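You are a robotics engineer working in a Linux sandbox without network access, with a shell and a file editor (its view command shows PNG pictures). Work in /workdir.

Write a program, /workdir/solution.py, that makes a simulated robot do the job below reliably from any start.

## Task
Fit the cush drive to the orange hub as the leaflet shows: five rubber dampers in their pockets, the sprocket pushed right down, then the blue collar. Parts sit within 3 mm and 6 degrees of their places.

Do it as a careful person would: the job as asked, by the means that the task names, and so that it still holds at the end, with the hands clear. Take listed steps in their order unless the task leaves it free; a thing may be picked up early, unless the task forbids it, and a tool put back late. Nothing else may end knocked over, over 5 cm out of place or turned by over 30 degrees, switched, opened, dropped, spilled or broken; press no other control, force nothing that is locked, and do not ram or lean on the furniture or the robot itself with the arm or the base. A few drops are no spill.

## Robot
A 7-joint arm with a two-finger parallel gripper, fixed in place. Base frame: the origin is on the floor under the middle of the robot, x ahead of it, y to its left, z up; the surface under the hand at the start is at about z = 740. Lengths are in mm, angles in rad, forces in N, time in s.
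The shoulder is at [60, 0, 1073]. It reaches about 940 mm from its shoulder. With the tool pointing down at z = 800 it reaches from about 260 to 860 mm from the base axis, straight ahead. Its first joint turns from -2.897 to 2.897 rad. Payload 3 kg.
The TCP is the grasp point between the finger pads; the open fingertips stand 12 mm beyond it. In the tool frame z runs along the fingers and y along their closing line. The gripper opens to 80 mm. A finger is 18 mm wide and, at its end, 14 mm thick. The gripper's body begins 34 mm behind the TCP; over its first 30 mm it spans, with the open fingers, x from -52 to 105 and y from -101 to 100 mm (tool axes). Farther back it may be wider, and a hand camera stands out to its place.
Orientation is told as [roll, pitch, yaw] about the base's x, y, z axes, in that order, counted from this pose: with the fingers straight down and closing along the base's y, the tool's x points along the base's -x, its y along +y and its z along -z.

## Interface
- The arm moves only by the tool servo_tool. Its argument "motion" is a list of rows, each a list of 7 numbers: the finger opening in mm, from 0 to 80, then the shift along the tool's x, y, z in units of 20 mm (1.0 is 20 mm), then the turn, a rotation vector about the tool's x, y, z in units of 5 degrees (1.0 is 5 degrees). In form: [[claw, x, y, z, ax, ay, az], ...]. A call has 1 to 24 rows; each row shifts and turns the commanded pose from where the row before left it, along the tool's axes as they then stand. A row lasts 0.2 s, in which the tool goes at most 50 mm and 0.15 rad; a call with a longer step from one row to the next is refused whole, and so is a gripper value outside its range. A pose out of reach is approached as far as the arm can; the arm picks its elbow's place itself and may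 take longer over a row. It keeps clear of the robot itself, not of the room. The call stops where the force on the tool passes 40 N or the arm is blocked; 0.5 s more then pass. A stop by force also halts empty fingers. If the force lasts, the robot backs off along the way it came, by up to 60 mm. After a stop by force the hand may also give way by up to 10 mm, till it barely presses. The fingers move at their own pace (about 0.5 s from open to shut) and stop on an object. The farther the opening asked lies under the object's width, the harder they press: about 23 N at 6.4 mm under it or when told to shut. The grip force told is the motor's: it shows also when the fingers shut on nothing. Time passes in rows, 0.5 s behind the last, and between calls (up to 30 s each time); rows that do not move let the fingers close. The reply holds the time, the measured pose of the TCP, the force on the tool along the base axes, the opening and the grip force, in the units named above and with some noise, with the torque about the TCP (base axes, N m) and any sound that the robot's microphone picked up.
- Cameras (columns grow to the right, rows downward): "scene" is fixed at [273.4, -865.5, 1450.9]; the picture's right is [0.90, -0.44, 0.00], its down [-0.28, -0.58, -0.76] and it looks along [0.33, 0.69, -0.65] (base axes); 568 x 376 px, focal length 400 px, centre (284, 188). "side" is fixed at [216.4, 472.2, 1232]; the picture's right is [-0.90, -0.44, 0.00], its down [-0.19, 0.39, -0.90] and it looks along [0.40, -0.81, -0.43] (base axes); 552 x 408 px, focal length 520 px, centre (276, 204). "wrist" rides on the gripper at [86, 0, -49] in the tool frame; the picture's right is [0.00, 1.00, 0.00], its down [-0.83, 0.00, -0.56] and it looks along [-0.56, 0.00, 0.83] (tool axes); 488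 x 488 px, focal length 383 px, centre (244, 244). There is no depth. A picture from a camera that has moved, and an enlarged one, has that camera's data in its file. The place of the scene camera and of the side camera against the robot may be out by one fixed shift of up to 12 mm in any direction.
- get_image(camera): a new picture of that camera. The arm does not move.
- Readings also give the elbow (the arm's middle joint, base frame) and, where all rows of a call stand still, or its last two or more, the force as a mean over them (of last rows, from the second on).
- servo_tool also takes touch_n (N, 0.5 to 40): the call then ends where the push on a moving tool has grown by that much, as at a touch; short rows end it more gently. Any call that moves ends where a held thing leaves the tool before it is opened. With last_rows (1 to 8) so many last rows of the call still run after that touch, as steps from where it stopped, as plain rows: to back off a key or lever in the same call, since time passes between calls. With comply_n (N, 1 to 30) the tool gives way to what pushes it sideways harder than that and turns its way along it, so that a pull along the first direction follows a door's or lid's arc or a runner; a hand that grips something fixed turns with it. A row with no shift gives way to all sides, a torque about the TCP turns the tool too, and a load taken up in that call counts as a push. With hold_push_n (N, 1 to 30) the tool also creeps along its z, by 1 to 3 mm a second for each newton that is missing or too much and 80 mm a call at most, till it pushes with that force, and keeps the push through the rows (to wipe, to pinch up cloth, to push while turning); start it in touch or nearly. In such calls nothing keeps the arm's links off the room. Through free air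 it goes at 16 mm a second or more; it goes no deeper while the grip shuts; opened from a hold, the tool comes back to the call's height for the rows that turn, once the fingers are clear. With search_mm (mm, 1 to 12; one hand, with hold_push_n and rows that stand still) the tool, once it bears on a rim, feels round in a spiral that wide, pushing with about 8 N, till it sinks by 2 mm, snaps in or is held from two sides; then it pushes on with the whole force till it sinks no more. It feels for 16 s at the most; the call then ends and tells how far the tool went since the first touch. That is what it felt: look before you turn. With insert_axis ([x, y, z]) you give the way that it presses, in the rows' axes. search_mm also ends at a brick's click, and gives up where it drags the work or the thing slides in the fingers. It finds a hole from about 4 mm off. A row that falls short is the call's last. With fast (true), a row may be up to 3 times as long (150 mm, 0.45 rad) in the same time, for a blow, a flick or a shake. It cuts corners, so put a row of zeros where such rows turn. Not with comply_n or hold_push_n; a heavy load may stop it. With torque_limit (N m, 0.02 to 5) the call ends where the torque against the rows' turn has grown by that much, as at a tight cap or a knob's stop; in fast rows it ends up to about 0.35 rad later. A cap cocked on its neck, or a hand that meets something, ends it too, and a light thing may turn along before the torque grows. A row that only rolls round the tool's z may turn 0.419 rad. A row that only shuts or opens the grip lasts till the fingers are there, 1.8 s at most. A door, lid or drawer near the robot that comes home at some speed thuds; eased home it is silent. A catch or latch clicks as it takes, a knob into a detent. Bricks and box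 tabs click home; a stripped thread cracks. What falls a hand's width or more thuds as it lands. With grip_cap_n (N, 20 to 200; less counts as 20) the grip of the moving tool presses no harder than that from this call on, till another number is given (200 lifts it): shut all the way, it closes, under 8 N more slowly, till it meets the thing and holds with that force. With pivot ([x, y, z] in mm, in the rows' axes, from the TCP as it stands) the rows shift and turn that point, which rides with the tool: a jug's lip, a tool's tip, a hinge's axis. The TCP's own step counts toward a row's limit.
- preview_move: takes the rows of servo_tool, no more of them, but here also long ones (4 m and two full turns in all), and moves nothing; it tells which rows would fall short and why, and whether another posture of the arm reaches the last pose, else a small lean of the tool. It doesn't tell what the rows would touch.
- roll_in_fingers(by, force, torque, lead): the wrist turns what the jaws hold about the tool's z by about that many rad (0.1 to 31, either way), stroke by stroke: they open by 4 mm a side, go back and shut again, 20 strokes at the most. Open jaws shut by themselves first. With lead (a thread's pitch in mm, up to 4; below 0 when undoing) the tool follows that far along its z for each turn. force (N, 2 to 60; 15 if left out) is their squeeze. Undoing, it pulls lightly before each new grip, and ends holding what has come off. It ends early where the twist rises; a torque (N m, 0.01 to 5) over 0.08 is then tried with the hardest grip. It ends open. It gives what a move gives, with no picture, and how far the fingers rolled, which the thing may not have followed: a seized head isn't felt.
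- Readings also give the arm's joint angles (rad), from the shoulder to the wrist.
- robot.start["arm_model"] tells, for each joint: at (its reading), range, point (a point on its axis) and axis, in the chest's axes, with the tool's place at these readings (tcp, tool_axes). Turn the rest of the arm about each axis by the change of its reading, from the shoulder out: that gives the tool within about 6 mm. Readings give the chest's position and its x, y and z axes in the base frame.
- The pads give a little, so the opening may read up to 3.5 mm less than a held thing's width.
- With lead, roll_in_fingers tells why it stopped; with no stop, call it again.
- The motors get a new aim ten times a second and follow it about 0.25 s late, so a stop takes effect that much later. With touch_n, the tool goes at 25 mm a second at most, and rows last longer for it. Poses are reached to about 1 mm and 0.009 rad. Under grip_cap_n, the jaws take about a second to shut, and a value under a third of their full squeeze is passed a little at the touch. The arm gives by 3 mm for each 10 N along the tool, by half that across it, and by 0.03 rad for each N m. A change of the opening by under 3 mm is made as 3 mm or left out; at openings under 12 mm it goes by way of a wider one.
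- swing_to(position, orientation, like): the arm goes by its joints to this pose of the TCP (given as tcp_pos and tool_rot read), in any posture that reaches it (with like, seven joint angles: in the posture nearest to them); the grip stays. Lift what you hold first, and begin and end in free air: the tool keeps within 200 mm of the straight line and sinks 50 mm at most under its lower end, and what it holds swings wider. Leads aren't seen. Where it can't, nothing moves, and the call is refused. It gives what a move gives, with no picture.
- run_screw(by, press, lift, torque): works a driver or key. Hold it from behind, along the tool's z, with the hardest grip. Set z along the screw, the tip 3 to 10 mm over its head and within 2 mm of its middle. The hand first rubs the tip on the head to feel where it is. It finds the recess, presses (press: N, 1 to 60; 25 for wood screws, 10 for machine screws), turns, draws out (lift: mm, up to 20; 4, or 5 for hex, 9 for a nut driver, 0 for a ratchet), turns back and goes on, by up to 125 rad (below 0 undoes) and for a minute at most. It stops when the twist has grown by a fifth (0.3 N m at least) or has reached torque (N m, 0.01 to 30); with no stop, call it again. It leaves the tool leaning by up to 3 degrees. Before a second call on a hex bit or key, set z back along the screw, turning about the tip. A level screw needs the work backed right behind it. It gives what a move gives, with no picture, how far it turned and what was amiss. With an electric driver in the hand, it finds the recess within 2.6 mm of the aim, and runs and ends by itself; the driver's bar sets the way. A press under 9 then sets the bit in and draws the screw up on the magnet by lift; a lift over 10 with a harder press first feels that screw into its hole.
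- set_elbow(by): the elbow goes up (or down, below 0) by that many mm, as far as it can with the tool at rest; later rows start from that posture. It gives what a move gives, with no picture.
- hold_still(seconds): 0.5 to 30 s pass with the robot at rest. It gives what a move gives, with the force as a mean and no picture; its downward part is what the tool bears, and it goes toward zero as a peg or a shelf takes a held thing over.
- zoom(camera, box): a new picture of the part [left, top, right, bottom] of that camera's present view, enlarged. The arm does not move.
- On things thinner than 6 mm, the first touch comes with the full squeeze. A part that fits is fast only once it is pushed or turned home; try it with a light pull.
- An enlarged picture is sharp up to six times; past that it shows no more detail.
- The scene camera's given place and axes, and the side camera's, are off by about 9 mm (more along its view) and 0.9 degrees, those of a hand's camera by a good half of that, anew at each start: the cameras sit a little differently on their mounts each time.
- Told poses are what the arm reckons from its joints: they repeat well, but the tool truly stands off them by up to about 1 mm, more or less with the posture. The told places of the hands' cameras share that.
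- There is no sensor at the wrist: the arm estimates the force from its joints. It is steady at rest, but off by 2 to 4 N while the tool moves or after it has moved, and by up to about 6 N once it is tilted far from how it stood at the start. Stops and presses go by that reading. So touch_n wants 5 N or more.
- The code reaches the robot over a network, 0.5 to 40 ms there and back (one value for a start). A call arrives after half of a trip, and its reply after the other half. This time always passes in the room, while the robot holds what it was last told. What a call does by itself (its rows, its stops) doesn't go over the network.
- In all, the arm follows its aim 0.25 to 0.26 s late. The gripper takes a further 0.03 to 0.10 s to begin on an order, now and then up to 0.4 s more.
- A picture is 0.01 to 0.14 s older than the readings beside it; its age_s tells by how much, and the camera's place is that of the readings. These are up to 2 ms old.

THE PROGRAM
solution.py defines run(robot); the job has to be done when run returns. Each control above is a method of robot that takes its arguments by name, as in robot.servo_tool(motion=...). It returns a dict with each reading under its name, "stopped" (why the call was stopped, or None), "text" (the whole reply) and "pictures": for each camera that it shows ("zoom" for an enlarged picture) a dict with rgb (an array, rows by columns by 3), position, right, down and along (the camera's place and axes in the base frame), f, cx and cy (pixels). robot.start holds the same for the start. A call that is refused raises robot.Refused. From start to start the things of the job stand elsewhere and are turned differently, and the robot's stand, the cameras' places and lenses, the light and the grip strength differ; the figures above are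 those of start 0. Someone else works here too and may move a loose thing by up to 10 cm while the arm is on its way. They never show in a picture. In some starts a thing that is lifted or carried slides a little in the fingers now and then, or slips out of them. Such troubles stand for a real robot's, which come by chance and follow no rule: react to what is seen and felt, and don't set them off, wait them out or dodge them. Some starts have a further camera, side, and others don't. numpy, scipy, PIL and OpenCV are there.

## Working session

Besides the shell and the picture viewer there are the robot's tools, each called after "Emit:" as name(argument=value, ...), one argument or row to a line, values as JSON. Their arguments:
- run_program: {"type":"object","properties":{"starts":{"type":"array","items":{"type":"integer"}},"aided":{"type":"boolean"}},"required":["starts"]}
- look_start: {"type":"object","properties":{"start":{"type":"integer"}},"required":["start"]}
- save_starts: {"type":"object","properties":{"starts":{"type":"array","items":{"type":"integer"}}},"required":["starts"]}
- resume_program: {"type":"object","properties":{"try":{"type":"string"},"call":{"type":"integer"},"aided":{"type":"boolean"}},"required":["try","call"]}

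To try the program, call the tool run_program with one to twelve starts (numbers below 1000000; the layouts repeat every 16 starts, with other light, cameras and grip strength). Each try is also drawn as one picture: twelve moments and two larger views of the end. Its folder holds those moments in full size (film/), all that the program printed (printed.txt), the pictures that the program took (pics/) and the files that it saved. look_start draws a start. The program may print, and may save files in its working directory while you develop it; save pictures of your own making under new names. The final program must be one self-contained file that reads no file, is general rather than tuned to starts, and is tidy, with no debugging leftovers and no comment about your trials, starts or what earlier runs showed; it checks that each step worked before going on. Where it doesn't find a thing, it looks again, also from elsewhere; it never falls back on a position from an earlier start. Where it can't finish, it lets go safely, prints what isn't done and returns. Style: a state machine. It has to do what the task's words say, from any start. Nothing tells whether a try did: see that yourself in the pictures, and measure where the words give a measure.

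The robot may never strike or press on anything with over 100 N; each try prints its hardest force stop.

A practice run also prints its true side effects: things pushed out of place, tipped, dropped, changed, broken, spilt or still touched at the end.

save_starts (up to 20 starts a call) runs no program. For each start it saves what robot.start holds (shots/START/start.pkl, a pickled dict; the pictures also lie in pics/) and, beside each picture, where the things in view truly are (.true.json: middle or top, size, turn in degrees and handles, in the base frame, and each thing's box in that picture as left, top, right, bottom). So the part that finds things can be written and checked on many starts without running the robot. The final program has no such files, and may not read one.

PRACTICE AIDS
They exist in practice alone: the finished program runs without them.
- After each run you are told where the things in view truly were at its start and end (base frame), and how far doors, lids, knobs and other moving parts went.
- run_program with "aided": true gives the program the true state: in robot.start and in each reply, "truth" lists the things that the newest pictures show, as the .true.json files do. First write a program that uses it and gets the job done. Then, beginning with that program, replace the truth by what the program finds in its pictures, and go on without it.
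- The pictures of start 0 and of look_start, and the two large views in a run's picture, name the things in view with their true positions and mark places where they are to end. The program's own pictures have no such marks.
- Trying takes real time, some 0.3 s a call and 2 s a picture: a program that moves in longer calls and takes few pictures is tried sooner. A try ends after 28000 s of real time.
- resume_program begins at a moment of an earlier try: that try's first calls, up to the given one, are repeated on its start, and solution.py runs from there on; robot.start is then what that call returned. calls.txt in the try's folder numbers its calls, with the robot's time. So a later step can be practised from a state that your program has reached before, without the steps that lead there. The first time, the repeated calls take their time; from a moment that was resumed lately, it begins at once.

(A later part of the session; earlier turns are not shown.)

```bash
cd /workdir; ls runs; ls runs/011*; for d in runs/01[1-4]*; do echo == $d; wc -l $d/printed.txt; done; cat runs/011*1/printed.txt | cut -c1-220 | head -150
```

```text
002_start1
003_start0
004_start0
005_start0
006_start0
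007_start0
008_start0
009_start0
010_start0
011_start1
011_start2
011_start3
011_start4
runs/011_start1:
calls.txt
film
film.png
log.pkl
pics
printed.txt
solution.py

runs/011_start2:
calls.txt
film
film.png
log.pkl
pics
printed.txt
solution.py

runs/011_start3:
calls.txt
film
film.png
log.pkl
pics
printed.txt
solution.py

runs/011_start4:
calls.txt
film
film.png
log.pkl
pics
printed.txt
solution.py
== runs/011_start1
173 runs/011_start1/printed.txt
== runs/011_start2
141 runs/011_start2/printed.txt
== runs/011_start3
118 runs/011_start3/printed.txt
== runs/011_start4
242 runs/011_start4/printed.txt
[find_hub] #0 t0 j3=0.01 j6=1.13 j7=0.67 o80.0
   hubfit sup1.00 vis1.00 [591.8 146.6 821.2] y0.2 t0.0
[survey] #4 t2 j3=-0.22 j6=1.20 j7=0.08 o80.0
[calibrate] #8 t7 j3=-0.01 j6=1.19 j7=0.01 o80.0
   hubfit sup1.00 vis1.00 [591.5 146.6 820.4] y0.2 t0.1
   hubfit sup0.99 vis1.00 [586.2 148.4 821. ] y0.1 t0.1
   hubfit sup0.99 vis1.00 [591.4 146.8 820.5] y0.1 t0.2
   hubfit sup0.99 vis1.00 [593.3 151.4 820.8] y0.3 t0.1
   hubfit sup0.95 vis1.00 [590.1 153.6 820.4] y0.1 t0.2
   calibration error 0.38
   hub [589.9 150.  823.7] y-0.0 t0.0 mount [ 0.2  4.7 -3.2  2.5  0.6  3.4] leaflet [825.9  94.  739.7] y-0.1 t0.0
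      damper [555.  404.1 752.8] y123.6 t0.1 from 483
      damper [796.6 447.2 753.3] y37.7 t0.0 from 512
      damper [760.8 226.9 753.2] y59.1 t0.1 from 345
      damper [464.3 305.8 753.2] y-149.5 t0.0 from 426
      damper [658.2 268.4 753.4] y0.4 t0.0 from 337
      sprocket [447.2  59.  767. ] y10.8 t0.1 from 375
      collar [ 658.  -238.1  747.9] y0.0 t0.0 from 535
   plan damper [555.  404.1 752.8] y123.6 t0.1 w 70.4 direct True r640 yaw-1.68 lean10 eff0.0 cpu0.3
[approach] #18 t23 j3=0.01 j6=0.68 j7=-2.94 o80.0
   plan damper [556.  401.9 753.5] y123.2 t0.0 | true [556.0, 402.0, 754.0] y123.0 t0 w 70.4 direct True r639 yaw-1.69 lean10 eff0.0 cpu0.6
[grasp] #22 t37 j3=-0.46 j6=0.73 j7=1.67 o80.0
      #25 t42 9rows {'touch_n': 8} -> [550.9, 409.4, 768.6] F[-1.9, -0.1, 0.8] o80.0 g0  
   held sup0.87 vis0.70 [556.3 401.9 793.5] y123.3 t0.6 | true [556.0, 402.0, 794.0] y123.0 t0 d [-0.4 -0.2  0.2  0.2 -0.5 -0.1]
[carry] #28 t45 j3=-0.43 j6=0.69 j7=1.64 o67.0
   held sup0.91 vis0.85 [627.2 177.2 918. ] y35.8 t0.2 | true [628.0, 177.0, 919.0] y36.0 t1 d [ 0.  -0.   0.1  0.   0.1  0.1]
   hub refit sup0.98 vis0.86 [-0.2  0.1 -0.1  0.   0.   0. ]
   seat [627.  177.2 803.6] y36.0 t0.0
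[insert] #32 t56 j3=0.46 j6=1.07 j7=-3.26 o67.0
      #35 t60 9rows {'touch_n': 8} -> [634.8, 182.9, 838.1] F[-2.9, -0.1, 3.1] o66.8 g27  
[press] #37 t62 j3=0.43 j6=0.93 j7=-3.21 o80.0
      #40 t66 7rows {'touch_n': 7} -> [632.6, 180.9, 845.4] F[-2.0, 2.3, 3.5] o14.0 g0 stopped in row 7: the force on the tool changed by as much as was aske 
      #41 t69 12rows {'hold_push_n': 20} -> [633.3, 181.6, 844.7] F[-5.2, 0.4, 18.6] o14.0 g0  
[inspect] #43 t71 j3=0.49 j6=1.08 j7=-3.26 o80.0
   plan damper [464.3 305.8 753.2] y-149.5 t0.0 w 70.4 direct False r499 yaw3.02 lean10 eff0.0 cpu0.5
[approach] #44 t71 j3=0.49 j6=1.08 j7=-3.26 o80.0
   plan damper [464.3 305.2 752.9] y-150.0 t0.0 | true [465.0, 305.0, 754.0] y-150.0 t0 w 70.4 direct False r499 yaw3.02 lean10 eff0.0 cpu0.7
[grasp] #46 t74 j3=0.56 j6=0.75 j7=-2.81 o80.0
      #49 t78 9rows {'touch_n': 8} -> [457.1, 300.8, 767.7] F[-0.7, 2.3, 1.2] o80.0 g0  
   held sup1.00 vis0.83 [464.1 305.2 792.9] y-150.1 t0.8 | true [465.0, 306.0, 794.0] y-150.0 t0 d [-0.4 -0.1 -0.1  0.3 -0.5  0.1]
[set_aside] #52 t81 j3=0.54 j6=0.69 j7=-2.77 o67.0
   held sup1.00 vis0.83 [438.  370.9 783.3] y-149.9 t0.1 | true [439.0, 371.0, 784.0] y-150.0 t1 d [-0. -0.  0. -0. -0. -0.]
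      #57 t87 4rows {'touch_n': 6} -> [430.6, 367.2, 768.1] F[-0.7, 2.8, -0.3] o67.0 g27 stopped in row 4: the force on the tool changed by as much as was aske 
   plan damper [438.3 371.2 753.7] y-149.9 t0.0 w 70.4 direct True r522 yaw-0.25 lean5 eff3.6 cpu0.4
[approach] #59 t89 j3=0.41 j6=0.69 j7=-2.75 o80.0
   plan damper [438.8 371.4 753.3] y-149.9 t0.0 | true [439.0, 372.0, 754.0] y-150.0 t0 w 70.4 direct True r522 yaw-0.25 lean5 eff3.6 cpu0.6
[grasp] #61 t95 j3=-0.23 j6=0.35 j7=0.17 o80.0
      #64 t99 9rows {'touch_n': 8} -> [431.4, 366.9, 768.1] F[-2.2, 2.5, 0.4] o80.0 g0  
   held sup1.00 vis0.85 [439.2 371.5 793.4] y-149.8 t0.3 | true [439.0, 371.0, 794.0] y-150.0 t0 d [-0.4 -0.1  0.1  0.2 -0.2 -0.1]
[carry] #67 t102 j3=-0.21 j6=0.30 j7=0.13 o67.0
   held sup0.97 vis0.85 [575.7 194.2 918.7] y108.4 t0.2 | true [576.0, 194.0, 919.0] y108.0 t0 d [ 0.1  0.   0.  -0.  -0.   0.1]
   hub refit sup1.00 vis0.54 [-0.  -0.1  0.  -0.   0.   0. ]
   seat [575.7 193.7 803.7] y108.0 t0.0
[insert] #69 t106 j3=-0.81 j6=0.76 j7=1.52 o67.0
      #72 t110 7rows {'touch_n': 8} -> [573.4, 201.4, 844.6] F[-0.2, 1.5, 0.3] o67.0 g26  
[press] #74 t112 j3=-0.68 j6=0.62 j7=1.43 o80.0
      #77 t116 8rows {'touch_n': 7} -> [574.1, 199.8, 845.7] F[-1.7, 1.6, 1.5] o14.0 g0 stopped in row 8: the force on the tool changed by as much as was aske 
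      #78 t119 12rows {'hold_push_n': 20} -> [573.9, 200.1, 844.7] F[-6.1, -1.5, 19.9] o14.4 g0  
[inspect] #80 t122 j3=-0.89 j6=0.77 j7=1.59 o80.0
   plan damper [761.8 225.  753.6] y58.6 t0.0 w 38 direct False r737 yaw-0.86 lean10 eff0.0 cpu0.6
[approach] #81 t122 j3=-0.89 j6=0.77 j7=1.59 o80.0
   plan damper [761.3 225.9 753.2] y58.9 t0.0 | true [761.0, 226.0, 754.0] y59.0 t0 w 38 direct False r736 yaw-0.86 lean10 eff0.0 cpu0.6
[grasp] #83 t124 j3=-0.44 j6=0.72 j7=0.76 o56.0
      #86 t129 9rows {'touch_n': 8} -> [761.4, 226.5, 760.7] F[-1.7, 1.5, 0.3] o56.0 g0  
   held sup1.00 vis0.64 [761.3 226.8 792.8] y58.7 t0.4 | true [761.0, 227.0, 794.0] y59.0 t0 d [-0.3  0.6  0.2  0.3 -0.4  0.2]
[set_aside] #89 t132 j3=-0.44 j6=0.70 j7=0.74 o36.0
   held sup0.90 vis0.64 [634.8 -71.9 782.3] y172.6 t0.4 | true [635.0, -72.0, 783.0] y173.0 t0 d [-0.   0.   0.  -0.2 -0.1 -0. ]
      #93 t140 4rows {'touch_n': 6} -> [635.5, -72.3, 761.1] F[-1.4, 0.8, 2.2] o36.0 g27 stopped in row 4: the force on the tool changed by as much as was aske 
   plan damper [635.5 -71.8 753.7] y172.9 t0.0 w 70.4 direct True r571 yaw-0.00 lean5 eff1.7 cpu0.2
[approach] #95 t142 j3=0.16 j6=0.55 j7=-1.76 o56.0
   plan damper [635.5 -72.6 753.4] y173.3 t0.0 | true [636.0, -72.0, 754.0] y173.0 t0 w 70.4 direct True r571 yaw0.01 lean5 eff1.7 cpu0.5
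[grasp] #97 t146 j3=-0.28 j6=0.44 j7=-0.17 o80.0
      #100 t150 9rows {'touch_n': 8} -> [627.0, -71.6, 768.2] F[-0.4, 1.9, 0.8] o80.0 g0  
   held sup1.00 vis0.84 [635.6 -71.9 793.5] y173.4 t0.4 | true [636.0, -72.0, 794.0] y173.0 t0 d [-0.4 -0.1  0.2  0.2 -0.3 -0.1]
[carry] #103 t153 j3=-0.25 j6=0.40 j7=-0.22 o67.0
   held sup0.95 vis0.74 [626.6 122.8 917.5] y-36.4 t0.2 | true [627.0, 123.0, 918.0] y-36.0 t0 d [-0.1  0.   0.1  0.   0.1  0.1]
   hub refit sup0.95 vis0.53 [ 0.  -0.1  0.  -0.   0.   0. ]
   seat [627.2 122.9 803.7] y-36.0 t0.0
[insert] #105 t158 j3=0.30 j6=0.87 j7=-2.28 o67.0
      #108 t162 7rows {'touch_n': 8} -> [634.6, 117.6, 843.8] F[-2.3, 1.9, -0.1] o67.0 g27  
[press] #110 t164 j3=0.26 j6=0.72 j7=-2.28 o80.0
      #113 t168 8rows {'touch_n': 7} -> [632.6, 119.4, 845.4] F[-1.5, 2.4, 2.1] o13.8 g0 stopped in row 8: the force on the tool changed by as much as was aske 
      #114 t171 12rows {'hold_push_n': 20} -> [632.6, 119.4, 844.5] F[-6.8, 0.7, 21.5] o13.8 g0  
[inspect] #116 t174 j3=0.33 j6=0.96 j7=-2.35 o79.6
   plan damper [657.5 269.  753.4] y0.9 t0.0 w 38 direct False r655 yaw-1.98 lean5 eff0.7 cpu0.7
[approach] #117 t174 j3=0.33 j6=0.96 j7=-2.35 o79.6
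   plan damper [657.9 268.2 753.4] y0.8 t0.0 | true [658.0, 268.0, 754.0] y1.0 t0 w 38 direct False r656 yaw-1.98 lean10 eff1.7 cpu0.7
[grasp] #120 t183 j3=-0.40 j6=0.79 j7=1.86 o55.6
      #123 t187 9rows {'touch_n': 8} -> [657.9, 268.9, 760.8] F[-0.9, 1.7, 0.9] o55.6 g0  
   held sup0.85 vis0.61 [657.7 268.5 793.5] y0.8 t0.3 | true [658.0, 269.0, 794.0] y1.0 t0 d [-0.2  0.1 -0.  -0.1 -0.3 -0. ]
[set_aside] #126 t190 j3=-0.42 j6=0.79 j7=1.92 o36.0
   held sup0.92 vis0.60 [636.2 -71.4 783.9] y172.6 t0.5 | true [636.0, -72.0, 785.0] y173.0 t0 d [-0.2  0.   0.3 -0.1 -0.2  0.1]
      #131 t201 4rows {'touch_n': 6} -> [635.4, -73.0, 760.9] F[-1.8, 1.2, 5.2] o36.0 g27  
   plan damper [635.5 -71.8 753.7] y172.9 t0.0 w 70.4 direct True r571 yaw-0.00 lean5 eff1.7 cpu0.1
[approach] #133 t204 j3=0.20 j6=0.54 j7=-1.75 o56.0
   plan damper [635.5 -72.6 753.3] y173.1 t0.1 | true [636.0, -73.0, 754.0] y173.0 t0 w 70.4 direct True r571 yaw0.00 lean5 eff1.7 cpu0.4
[grasp] #135 t206 j3=-0.25 j6=0.44 j7=-0.16 o80.0
      #138 t211 9rows {'touch_n': 8} -> [626.2, -71.2, 768.4] F[-1.9, 1.1, -0.8] o80.0 g0  
   held sup1.00 vis0.85 [636.6 -72.6 792.9] y172.9 t0.3 | true [636.0, -73.0, 794.0] y173.0 t0 d [-0.1  0.2  0.1  0.1 -0.3  0.1]
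[carry] #141 t214 j3=-0.24 j6=0.40 j7=-0.21 o67.0
   held sup1.00 vis0.55 [576.3 106.4 917.7] y-108.0 t0.3 | true [576.0, 106.0, 919.0] y-108.0 t1 d [-0.2 -0.   0.1 -0.1  0.1 -0.1]
   hub refit sup1.00 vis0.44 [ 0.  -0.3 -0.  -0.  -0.   0. ]
   seat [575.7 106.  803.7] y-108.0 t0.0
[insert] #143 t217 j3=0.04 j6=0.67 j7=-1.16 o67.0
      #146 t221 7rows {'touch_n': 8} -> [573.2, 97.2, 844.6] F[-1.3, 2.9, 2.3] o67.0 g27  
[press] #148 t223 j3=0.05 j6=0.49 j7=-1.19 o80.0
      #151 t227 8rows {'touch_n': 7} -> [574.2, 99.7, 845.3] F[-1.5, 2.2, 4.1] o14.4 g0 stopped in row 8: the force on the tool changed by as much as was aske 
      #152 t230 12rows {'hold_push_n': 20} -> [574.5, 99.9, 844.5] F[-3.7, 1.4, 19.5] o14.6 g1  
[inspect] #154 t233 j3=0.12 j6=0.62 j7=-1.29 o80.0
   plan damper [799.8 449.7 752.8] y39.3 t0.0 w 70.4 direct False r872 yaw3.28 lean-35 eff3.7 cpu0.0
[approach] #155 t233 j3=0.12 j6=0.62 j7=-1.29 o80.0
   plan damper [796.8 445.8 753.3] y39.3 t0.0 | true [797.0, 445.0, 754.0] y39.0 t0 w 70.4 direct False r868 yaw3.28 lean-35 eff3.6 cpu0.3
[grasp] #159 t241 j3=0.22 j6=0.18 j7=-3.26 o80.0
      #162 t245 9rows {'touch_n': 8} -> [801.7, 450.4, 767.3] F[-1.0, 0.2, 0.0] o80.0 g0  
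   held sup1.00 vis0.56 [796.  445.4 792.3] y39.8 t0.5 | true [796.0, 445.0, 794.0] y40.0 t0 d [-0.9 -0.3 -0.2  0.6  0.1 -0.1]
[set_aside] #165 t248 j3=0.23 j6=0.31 j7=-3.26 o67.0
   held sup1.00 vis0.56 [439.  371.2 784.5] y-149.8 t0.4 | true [439.0, 371.0, 786.0] y-150.0 t0 d [-0.   0.  -0.1 -0.2 -0.1 -0.3]
      #171 t260 4rows {'touch_n': 6} -> [432.6, 367.5, 767.9] F[-0.3, 1.9, 1.3] o67.0 g27  
   plan damper [438.3 371.2 753.7] y-149.9 t0.0 w 70.4 direct True r522 yaw-0.25 lean5 eff3.6 cpu0.1
[approach] #173 t262 j3=-0.31 j6=1.34 j7=0.02 o80.0
   plan damper [438.9 371.4 753.5] y-149.7 t0.0 | true [439.0, 371.0, 754.0] y-150.0 t0 w 70.4 direct True r522 yaw-0.25 lean5 eff3.6 cpu0.3
[grasp] #175 t263 j3=-0.37 j6=0.36 j7=0.10 o80.0
      #178 t268 9rows {'touch_n': 8} -> [431.5, 366.9, 768.5] F[-1.6, 1.3, 0.3] o80.0 g0  
   held sup1.00 vis0.85 [439.3 371.2 793.6] y-149.8 t0.5 | true [439.0, 371.0, 794.0] y-150.0 t0 d [-0.8 -0.6  0.2  0.2 -0.5  0.2]
[carry] #181 t270 j3=-0.33 j6=0.32 j7=0.03 o67.0
   held sup1.00 vis0.62 [543.7 150.  916.8] y179.9 t0.4 | true [543.0, 150.0, 918.0] y180.0 t1 d [-0.1  0.   0.1  0.2  0.1  0.1]
   hub refit sup1.00 vis0.23 [-0.  -0.1 -0.   0.   0.  -0. ]
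   seat [543.9 149.9 803.7] y180.0 t0.0
[insert] #183 t273 j3=-0.69 j6=0.59 j7=0.29 o67.0
      #186 t277 7rows {'touch_n': 8} -> [534.1, 150.1, 844.7] F[-0.3, 2.1, -1.5] o67.0 g26  
[press] #188 t279 j3=-0.63 j6=0.41 j7=0.08 o80.0
      #191 t284 8rows {'touch_n': 7} -> [537.9, 150.6, 845.3] F[-0.6, 1.9, 0.6] o14.4 g0 stopped in row 8: the force on the tool changed by as much as was aske 
      #192 t286 12rows {'hold_push_n': 20} -> [537.9, 150.6, 844.3] F[-8.4, -0.4, 21.3] o14.0 g0  
[inspect] #194 t289 j3=-0.82 j6=0.46 j7=0.40 o80.0
   plan sprocket [447.2  59.  767. ] y10.8 t0.1 w 50 direct True r392 yaw0.04 lean-10 eff0.1 cpu0.6
[approach] #195 t289 j3=-0.82 j6=0.46 j7=0.40 o80.0
   plan sprocket [448.   58.6 767.7] y10.8 t0.1 | true [448.0, 59.0, 768.0] y137.0 t0 w 50 direct True r393 yaw0.04 lean-10 eff0.1 cpu0.5
[grasp] #197 t291 j3=-0.84 j6=0.66 j7=-0.10 o62.0
      #200 t296 9rows {'touch_n': 8} -> [448.8, 58.7, 795.0] F[-1.2, 0.5, 0.6] o62.0 g0  
   held sup0.95 vis0.78 [447.4  58.9 807.4] y10.9 t0.3 | true [447.0, 59.0, 808.0] y137.0 t0 d [-0.1  0.3  0.2  0.  -0.1 -0.1]
[carry] #203 t299 j3=-0.83 j6=0.58 j7=-0.20 o49.8
   held sup0.96 vis0.78 [590.1 150.2 930.3] y-0.1 t0.3 | true [590.0, 150.0, 931.0] y126.0 t0 d [ 0.1  0.  -0.  -0.   0.   0. ]
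   hub refit sup0.00 vis0.00 [0. 0. 0. 0. 0. 0.]
   seat [589.9 150.  808.4] y-0.0 t0.0
[insert] #205 t301 j3=-0.82 j6=1.08 j7=0.05 o49.8
      #208 t308 24rows {'touch_n': 15} -> [590.6, 150.2, 879.2] F[-0.8, 0.4, -4.4] o49.8 g27  
      #209 t310 5rows {'touch_n': 15} -> [591.0, 150.1, 864.4] F[-1.0, 0.5, -3.9] o49.8 g27  
[press] #211 t312 j3=-0.75 j6=0.95 j7=-0.05 o61.8
      #214 t316 8rows {'touch_n': 7} -> [590.2, 149.4, 877.0] F[-1.4, 0.1, 1.1] o26.8 g0 stopped in row 8: the force on the tool changed by as much as was aske 
      #215 t319 12rows {'hold_push_n': 30} -> [590.5, 149.7, 876.9] F[-9.7, -0.7, 30.4] o27.2 g2  
```

View /workdir/start0/pics/000_scene.png

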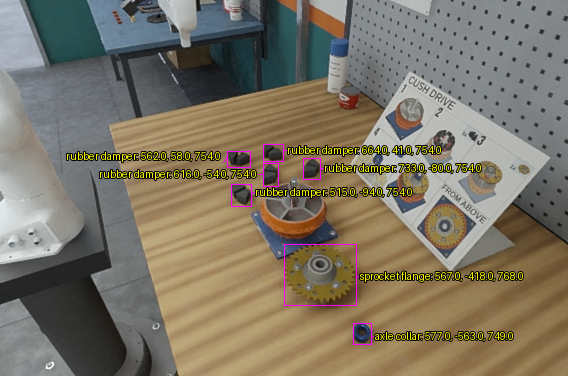

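```bash
cd /workdir; sed -n 150,175p runs/011_start1/printed.txt | cut -c1-220; echo ======; sed -n 9,200p runs/011_start2/printed.txt | cut -c1-200 | grep -v "^\[\(inspect\|insert\|press\|grasp\)" 
```

```text
      #215 t319 12rows {'hold_push_n': 30} -> [590.5, 149.7, 876.9] F[-9.7, -0.7, 30.4] o27.2 g2  
      #216 t320 3rows {} -> [590.6, 149.9, 876.9] F[-0.7, 1.9, 0.2] o26.8 g0 stopped in row 2: the force on the tool passed its limit at 40 N (the  
[back_off] #216 t320 j3=-0.77 j6=0.68 j7=-0.06 o26.8
[search] #217 t321 j3=-0.85 j6=0.77 j7=0.03 o26.8
   hub [589.9 150.  823.7] y-0.0 t0.0 mount [ 0.2  4.7 -3.2  2.5  0.6  3.4] leaflet [825.9  94.  739.7] y-0.1 t0.0
      collar [ 657.8 -238.2  747.8] y0.0 t0.0 from 539
[search] #238 t348 j3=-1.64 j6=2.03 j7=0.28 o80.0
   hub [589.9 150.  823.7] y-0.0 t0.0 mount [ 0.2  4.7 -3.2  2.5  0.6  3.4] leaflet [825.9  94.  739.7] y-0.1 t0.0
      collar [ 657.6 -238.   747.8] y-0.0 t0.0 from 538
[search] #258 t375 j3=-1.55 j6=2.07 j7=0.30 o80.0
   hub [589.9 150.  823.7] y-0.0 t0.0 mount [ 0.2  4.7 -3.2  2.5  0.6  3.4] leaflet [825.9  94.  739.7] y-0.1 t0.0
      collar [ 658.2 -237.9  747.8] y0.0 t0.0 from 539
[search] #278 t402 j3=-1.58 j6=2.07 j7=0.29 o80.0
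   hub [589.9 150.  823.7] y-0.0 t0.0 mount [ 0.2  4.7 -3.2  2.5  0.6  3.4] leaflet [825.9  94.  739.7] y-0.1 t0.0
      collar [ 657.6 -238.1  747.9] y0.0 t0.0 from 539
[search] #298 t427 j3=-1.55 j6=2.09 j7=0.30 o80.0
   hub [589.9 150.  823.7] y-0.0 t0.0 mount [ 0.2  4.7 -3.2  2.5  0.6  3.4] leaflet [825.9  94.  739.7] y-0.1 t0.0
      collar [ 657.8 -238.4  747.8] y0.0 t0.0 from 540
[search] #318 t451 j3=-1.54 j6=2.09 j7=0.30 o80.0
   hub [589.9 150.  823.7] y-0.0 t0.0 mount [ 0.2  4.7 -3.2  2.5  0.6  3.4] leaflet [825.9  94.  739.7] y-0.1 t0.0
      collar [ 657.8 -238.4  747.8] y0.0 t0.0 from 540
[give_up] #318 t451 j3=-1.54 j6=2.09 j7=0.30 o80.0
Not fitted: 1 x sprocket, 1 x collar
calls 318 real 185 sim 450.6
======
   hubfit sup1.00 vis1.00 [562.2 418.3 821.6] y44.6 t0.3
   calibration error 0.63
   hub [559.5 416.7 823.1] y44.9 t0.0 mount [-1.8 -0.  -0.8  2.4 -4.4 -6.2] leaflet [723.5 604.7 739.1] y31.0 t0.0
      damper [248.3 549.4 752.6] y80.5 t0.0 from 487
      damper [385.4 642.4 752.4] y58.5 t0.1 from 508
      damper [491.1 650.5 752.2] y-165.9 t0.1 from 459
      damper [365.  441.9 752.4] y-32.5 t0.1 from 423
      damper [476.4 517.  752.8] y-117.4 t0.0 from 370
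      sprocket [648.4 232.9 766.7] y52.6 t0.1 from 321
      collar [815.6 125.3 747.2] y-0.0 t0.0 from 605
   plan damper [385.4 642.4 752.4] y58.5 t0.1 w 70.4 direct True r729 yaw3.06 lean5 eff0.0 cpu0.3
[approach] #18 t25 j3=0.60 j6=0.83 j7=-2.74 o80.2
   plan damper [384.6 641.9 752.9] y58.8 t0.0 | true [384.0, 642.0, 754.0] y59.0 t0 w 70.4 direct True r728 yaw3.07 lean5 eff0.0 cpu0.9
      #24 t39 9rows {'touch_n': 8} -> [389.3, 649.2, 767.4] F[0.6, 0.5, -0.7] o80.2 g0  
   held sup1.00 vis0.75 [384.3 640.6 792.7] y58.6 t0.4 | true [384.0, 642.0, 794.0] y59.0 t0 d [-0.7  0.2  0.5  0.1 -0.5  0.2]
[carry] #27 t42 j3=0.27 j6=1.02 j7=-2.95 o66.5
   held sup0.95 vis0.84 [518.1 437.  916.8] y153.0 t0.3 | true [517.0, 438.0, 919.0] y153.0 t1 d [ 0.2 -0.1 -0.1 -0.   0.1 -0.1]
   hub refit sup1.00 vis0.82 [-0.2  0.1 -0.2  0.   0.  -0. ]
   seat [518.3 437.8 802.9] y152.9 t0.0
      #34 t56 7rows {'touch_n': 8} -> [510.6, 441.9, 842.4] F[0.4, 0.0, 0.0] o66.5 g40  
      #39 t62 8rows {'touch_n': 7} -> [512.5, 440.3, 845.5] F[0.8, 0.9, -0.6] o13.7 g0 stopped in row 8: the force on the tool changed by as much as was aske 
      #40 t65 12rows {'hold_push_n': 20} -> [512.5, 440.7, 844.5] F[-4.9, -4.7, 20.5] o14.1 g2  
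   plan damper [491.1 650.5 752.2] y-165.9 t0.1 w 70.4 direct True r774 yaw-0.75 lean10 eff0.0 cpu0.3
[approach] #43 t68 j3=-0.68 j6=0.78 j7=1.16 o80.2
   plan damper [492.8 649.8 753.4] y-166.7 t0.1 | true [491.0, 650.0, 754.0] y-167.0 t0 w 70.4 direct True r774 yaw-0.76 lean10 eff0.0 cpu0.4
      #48 t75 9rows {'touch_n': 8} -> [483.6, 648.2, 768.0] F[0.6, -0.2, 0.4] o80.2 g0  
   held sup1.00 vis0.84 [492.3 649.3 792.3] y-166.7 t0.5 | true [490.0, 650.0, 794.0] y-167.0 t0 d [ 0.2  0.5  1.1 -0.3 -0.5 -0.1]
[carry] #51 t78 j3=-0.36 j6=0.79 j7=0.69 o66.5
   held sup1.00 vis0.75 [579.8 376.4 917.5] y-63.3 t0.1 | true [580.0, 376.0, 919.0] y-63.0 t0 d [-0.   0.   0.  -0.1  0.  -0.1]
   hub refit sup1.00 vis0.75 [ 0.2  0.8  0.  -0.  -0.   0. ]
   seat [580.5 376.5 803.1] y-63.1 t0.0
      #56 t88 9rows {'touch_n': 8} -> [583.9, 367.9, 838.0] F[-1.9, 1.0, 2.5] o66.5 g40  
      #61 t93 8rows {'touch_n': 7} -> [584.0, 370.9, 845.8] F[0.4, -0.2, 1.2] o14.1 g0 stopped in row 8: the force on the tool changed by as much as was aske 
      #62 t96 12rows {'hold_push_n': 20} -> [584.1, 370.8, 845.0] F[-5.2, -4.9, 19.7] o14.4 g2  
   plan damper [363.7 443.2 752. ] y-32.1 t0.0 w 70.4 direct True r538 yaw1.63 lean5 eff0.6 cpu0.4
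[approach] #65 t99 j3=0.01 j6=0.85 j7=-1.61 o79.4
   plan damper [364.4 442.2 752.4] y-31.9 t0.0 | true [364.0, 442.0, 754.0] y-32.0 t0 w 70.4 direct True r537 yaw1.63 lean5 eff0.6 cpu0.6
      #70 t106 9rows {'touch_n': 8} -> [371.8, 436.4, 767.1] F[0.1, 0.0, -0.3] o79.4 g0  
   held sup0.99 vis0.70 [362.8 441.8 792.6] y-31.7 t0.4 | true [363.0, 442.0, 794.0] y-32.0 t0 d [-0.6  0.9 -0.  -0.1 -0.4 -0.1]
[carry] #73 t109 j3=0.15 j6=0.46 j7=-1.72 o66.5
   held sup0.79 vis0.74 [604.6 424.  917.7] y8.3 t0.5 | true [605.0, 424.0, 919.0] y8.0 t0 d [-0.2 -0.   0.2  0.2 -0.5  0. ]
   hub refit sup1.00 vis0.46 [-0.9  0.7  0.   0.  -0.   0. ]
   seat [604.1 424.5 803.1] y8.9 t0.0
      #78 t117 7rows {'touch_n': 8} -> [613.5, 425.6, 844.0] F[0.1, -0.3, 0.3] o66.5 g39  
      #83 t123 8rows {'touch_n': 7} -> [609.7, 425.2, 846.1] F[-0.1, -1.0, 1.7] o13.7 g0 stopped in row 8: the force on the tool changed by as much as was aske 
      #84 t126 12rows {'hold_push_n': 20} -> [610.2, 425.3, 845.0] F[-8.2, -6.9, 19.7] o13.7 g0  
   plan damper [246.3 548.8 752.8] y79.4 t0.0 w 70.4 direct True r588 yaw3.28 lean5 eff0.0 cpu0.4
[approach] #87 t129 j3=0.18 j6=1.22 j7=-2.63 o79.4
   plan damper [247.1 548.  752.8] y80.9 t0.0 | true [246.0, 549.0, 754.0] y81.0 t0 w 70.4 direct True r588 yaw3.31 lean5 eff0.0 cpu0.5
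      #92 t136 9rows {'touch_n': 8} -> [248.9, 556.6, 767.2] F[0.4, -0.2, 0.4] o79.4 g0  
   held sup1.00 vis0.85 [246.8 546.9 792.3] y80.9 t0.4 | true [246.0, 548.0, 794.0] y81.0 t0 d [-0.2 -0.5  0.3 -0.  -0.3 -0. ]
[carry] #95 t139 j3=0.42 j6=0.71 j7=-3.05 o66.5
   held sup0.99 vis0.74 [527.1 383.9 916.9] y-135.0 t0.4 | true [526.0, 384.0, 919.0] y-135.0 t1 d [ 0.1 -0.1  0.   0.1  0.1  0. ]
   hub refit sup0.97 vis0.27 [-0.4 -0.9 -0.  -0.   0.  -0. ]
   seat [526.5 383.4 803.1] y-135.1 t0.0
      #101 t152 7rows {'touch_n': 8} -> [520.1, 377.6, 843.8] F[2.1, 1.8, 2.3] o66.5 g40  
      #106 t158 8rows {'touch_n': 7} -> [521.8, 379.0, 845.8] F[0.6, 0.0, 1.6] o14.1 g0 stopped in row 8: the force on the tool changed by as much as was aske 
      #107 t160 12rows {'hold_push_n': 20} -> [521.6, 378.9, 844.8] F[-4.5, -4.0, 21.2] o14.1 g0  
   plan damper [475.9 517.9 752. ] y-116.9 t0.0 w 38 direct False r664 yaw-1.36 lean15 eff0.0 cpu0.2
[approach] #110 t163 j3=-0.23 j6=0.55 j7=-0.20 o80.2
   plan damper [476.4 516.9 752.6] y-117.2 t0.0 | true [475.0, 518.0, 754.0] y-117.0 t0 w 38 direct False r664 yaw-1.37 lean15 eff0.0 cpu0.5
      #116 t172 9rows {'touch_n': 8} -> [475.7, 517.1, 760.6] F[0.5, 0.8, -1.0] o55.9 g0  
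   held sup0.85 vis0.69 [475.6 516.3 792.3] y-117.2 t0.3 | true [475.0, 517.0, 794.0] y-117.0 t0 d [ 0.1 -0.1  0.  -0.4 -0.1  0.1]
[set_aside] #119 t174 j3=-0.13 j6=0.63 j7=1.67 o35.7
   held sup0.83 vis0.72 [301.8 469.7 781.1] y-173.6 t6.8 | true [302.0, 472.0, 785.0] y-174.0 t0 d [ 0.8  0.8  2.2 -4.6  5.   0.4]
      #125 t191 4rows {'touch_n': 6} -> [304.0, 472.8, 762.4] F[-0.4, -0.8, 0.0] o35.7 g40 stopped in row 4: the force on the tool changed by as much as was aske 
   plan damper [302.6 471.2 753.1] y-174.5 t0.0 w 70.4 direct True r525 yaw-1.01 lean5 eff2.1 cpu0.1
[approach] #127 t193 j3=0.18 j6=0.97 j7=-3.52 o55.9
   plan damper [303.3 471.9 752.6] y-174.4 t0.0 | true [302.0, 472.0, 754.0] y-174.0 t0 w 70.4 direct True r526 yaw-1.01 lean5 eff2.1 cpu0.3
      #134 t207 9rows {'touch_n': 8} -> [295.0, 471.3, 767.3] F[0.6, 0.2, -0.2] o79.8 g0  
   held sup0.86 vis0.84 [303.  472.  792.2] y-174.3 t0.5 | true [302.0, 472.0, 794.0] y-174.0 t0 d [-0.1  0.1  0.5 -0.1 -0.5  0. ]
[carry] #137 t210 j3=-0.38 j6=0.38 j7=0.89 o66.5
   held sup1.00 vis0.64 [567.  462.7 917. ] y80.7 t0.3 | true [566.0, 464.0, 918.0] y81.0 t1 d [-0.1 -0.   0.1  0.1  0.3 -0.1]
   hub refit sup1.00 vis0.25 [ 0.5  0.7 -0.  -0.   0.   0. ]
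   seat [567.3 462.9 803.1] y80.9 t0.0
      #143 t224 7rows {'touch_n': 8} -> [568.6, 470.9, 849.5] F[-1.0, -1.5, -0.1] o66.1 g40 stopped in row 7: the force on the tool changed by as much as was aske 
[carry] #144 t226 j3=0.46 j6=1.11 j7=-3.59 o66.1
   held sup1.00 vis0.63 [567.8 463.  916.1] y81.0 t0.3 | true [567.0, 464.0, 918.0] y81.0 t0 d [ 0.2 -0.  -0.1 -0.   0.1 -0. ]
   hub refit sup1.00 vis0.22 [ 0.1 -0.2  0.   0.  -0.   0. ]
   seat [566.9 462.  803.1] y80.9 t0.0
      #149 t231 7rows {'touch_n': 8} -> [568.3, 470.1, 844.5] F[-0.9, -0.5, 0.4] o66.1 g40  
      #154 t237 8rows {'touch_n': 7} -> [568.3, 468.2, 846.2] F[0.2, -0.3, 0.0] o14.1 g0 stopped in row 8: the force on the tool changed by as much as was aske 
      #155 t240 12rows {'hold_push_n': 20} -> [568.6, 468.4, 845.4] F[-5.4, -5.7, 20.0] o14.1 g0  
   plan sprocket [649.3 231.1 766. ] y52.9 t0.1 w 50 direct True r633 yaw3.06 lean5 eff0.0 cpu0.9
[approach] #158 t242 j3=0.45 j6=1.24 j7=-3.58 o79.4
   plan sprocket [648.1 233.5 768. ] y52.6 t0.1 | true [648.0, 234.0, 768.0] y35.0 t0 w 50 direct True r633 yaw3.05 lean5 eff0.0 cpu0.9
      #163 t251 9rows {'touch_n': 8} -> [649.2, 233.5, 795.8] F[1.4, -0.2, 0.2] o61.6 g0  
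[approach] #166 t254 j3=0.24 j6=0.87 j7=-2.95 o61.9
   plan sprocket [608.8 165.6 767.5] y49.8 t0.0 | true [609.0, 167.0, 768.0] y32.0 t0 w 50 direct True r573 yaw3.09 lean5 eff0.0 cpu0.8
[approach] #168 t255 j3=0.24 j6=0.87 j7=-2.95 o61.9
   plan sprocket [608.7 165.3 766.6] y49.8 t0.1 | true [609.0, 167.0, 768.0] y32.0 t0 w 50 direct True r573 yaw3.09 lean5 eff0.0 cpu0.7
      #173 t262 9rows {'touch_n': 8} -> [609.0, 165.4, 794.1] F[0.1, 0.6, -0.2] o61.9 g0  
   held sup0.96 vis0.84 [608.7 164.6 806.9] y49.8 t0.1 | true [609.0, 166.0, 808.0] y32.0 t0 d [ 0.5 -0.3 -0.1  0.   0.  -0. ]
[carry] #176 t265 j3=0.21 j6=0.70 j7=-3.00 o49.8
   held sup0.96 vis0.84 [560.6 416.6 931.5] y45.1 t0.2 | true [560.0, 417.0, 933.0] y27.0 t0 d [ 0. -0. -0.  0.  0.  0.]
   hub refit sup0.00 vis0.00 [0. 0. 0. 0. 0. 0.]
   seat [559.5 416.7 807.8] y44.9 t0.0
      #181 t275 24rows {'touch_n': 15} -> [559.3, 416.5, 877.3] F[-4.0, -3.2, -3.1] o49.8 g40  
      #182 t276 5rows {'touch_n': 15} -> [559.2, 416.5, 863.0] F[-5.8, -2.9, -1.9] o49.8 g40  
      #187 t283 7rows {'touch_n': 7} -> [559.4, 416.7, 877.7] F[0.6, -1.2, 0.9] o26.6 g0 stopped in row 7: the force on the tool changed by as much as was aske 
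      #188 t286 12rows {'hold_push_n': 30} -> [559.4, 416.9, 877.6] F[-10.4, -8.9, 31.2] o27.0 g2  
      #189 t289 12rows {'hold_push_n': 30} -> [559.4, 416.9, 877.6] F[-10.1, -8.2, 29.3] o27.0 g2  
      #190 t292 12rows {'hold_push_n': 30} -> [559.4, 416.9, 877.6] F[-10.4, -8.7, 30.9] o27.0 g2  
[take_out] #192 t294 j3=0.37 j6=0.96 j7=-2.49 o80.2
[give_up] #192 t294 j3=0.37 j6=0.96 j7=-2.49 o80.2
Not fitted: 1 x sprocket, 1 x collar
calls 192 real 130 sim 294.3
```

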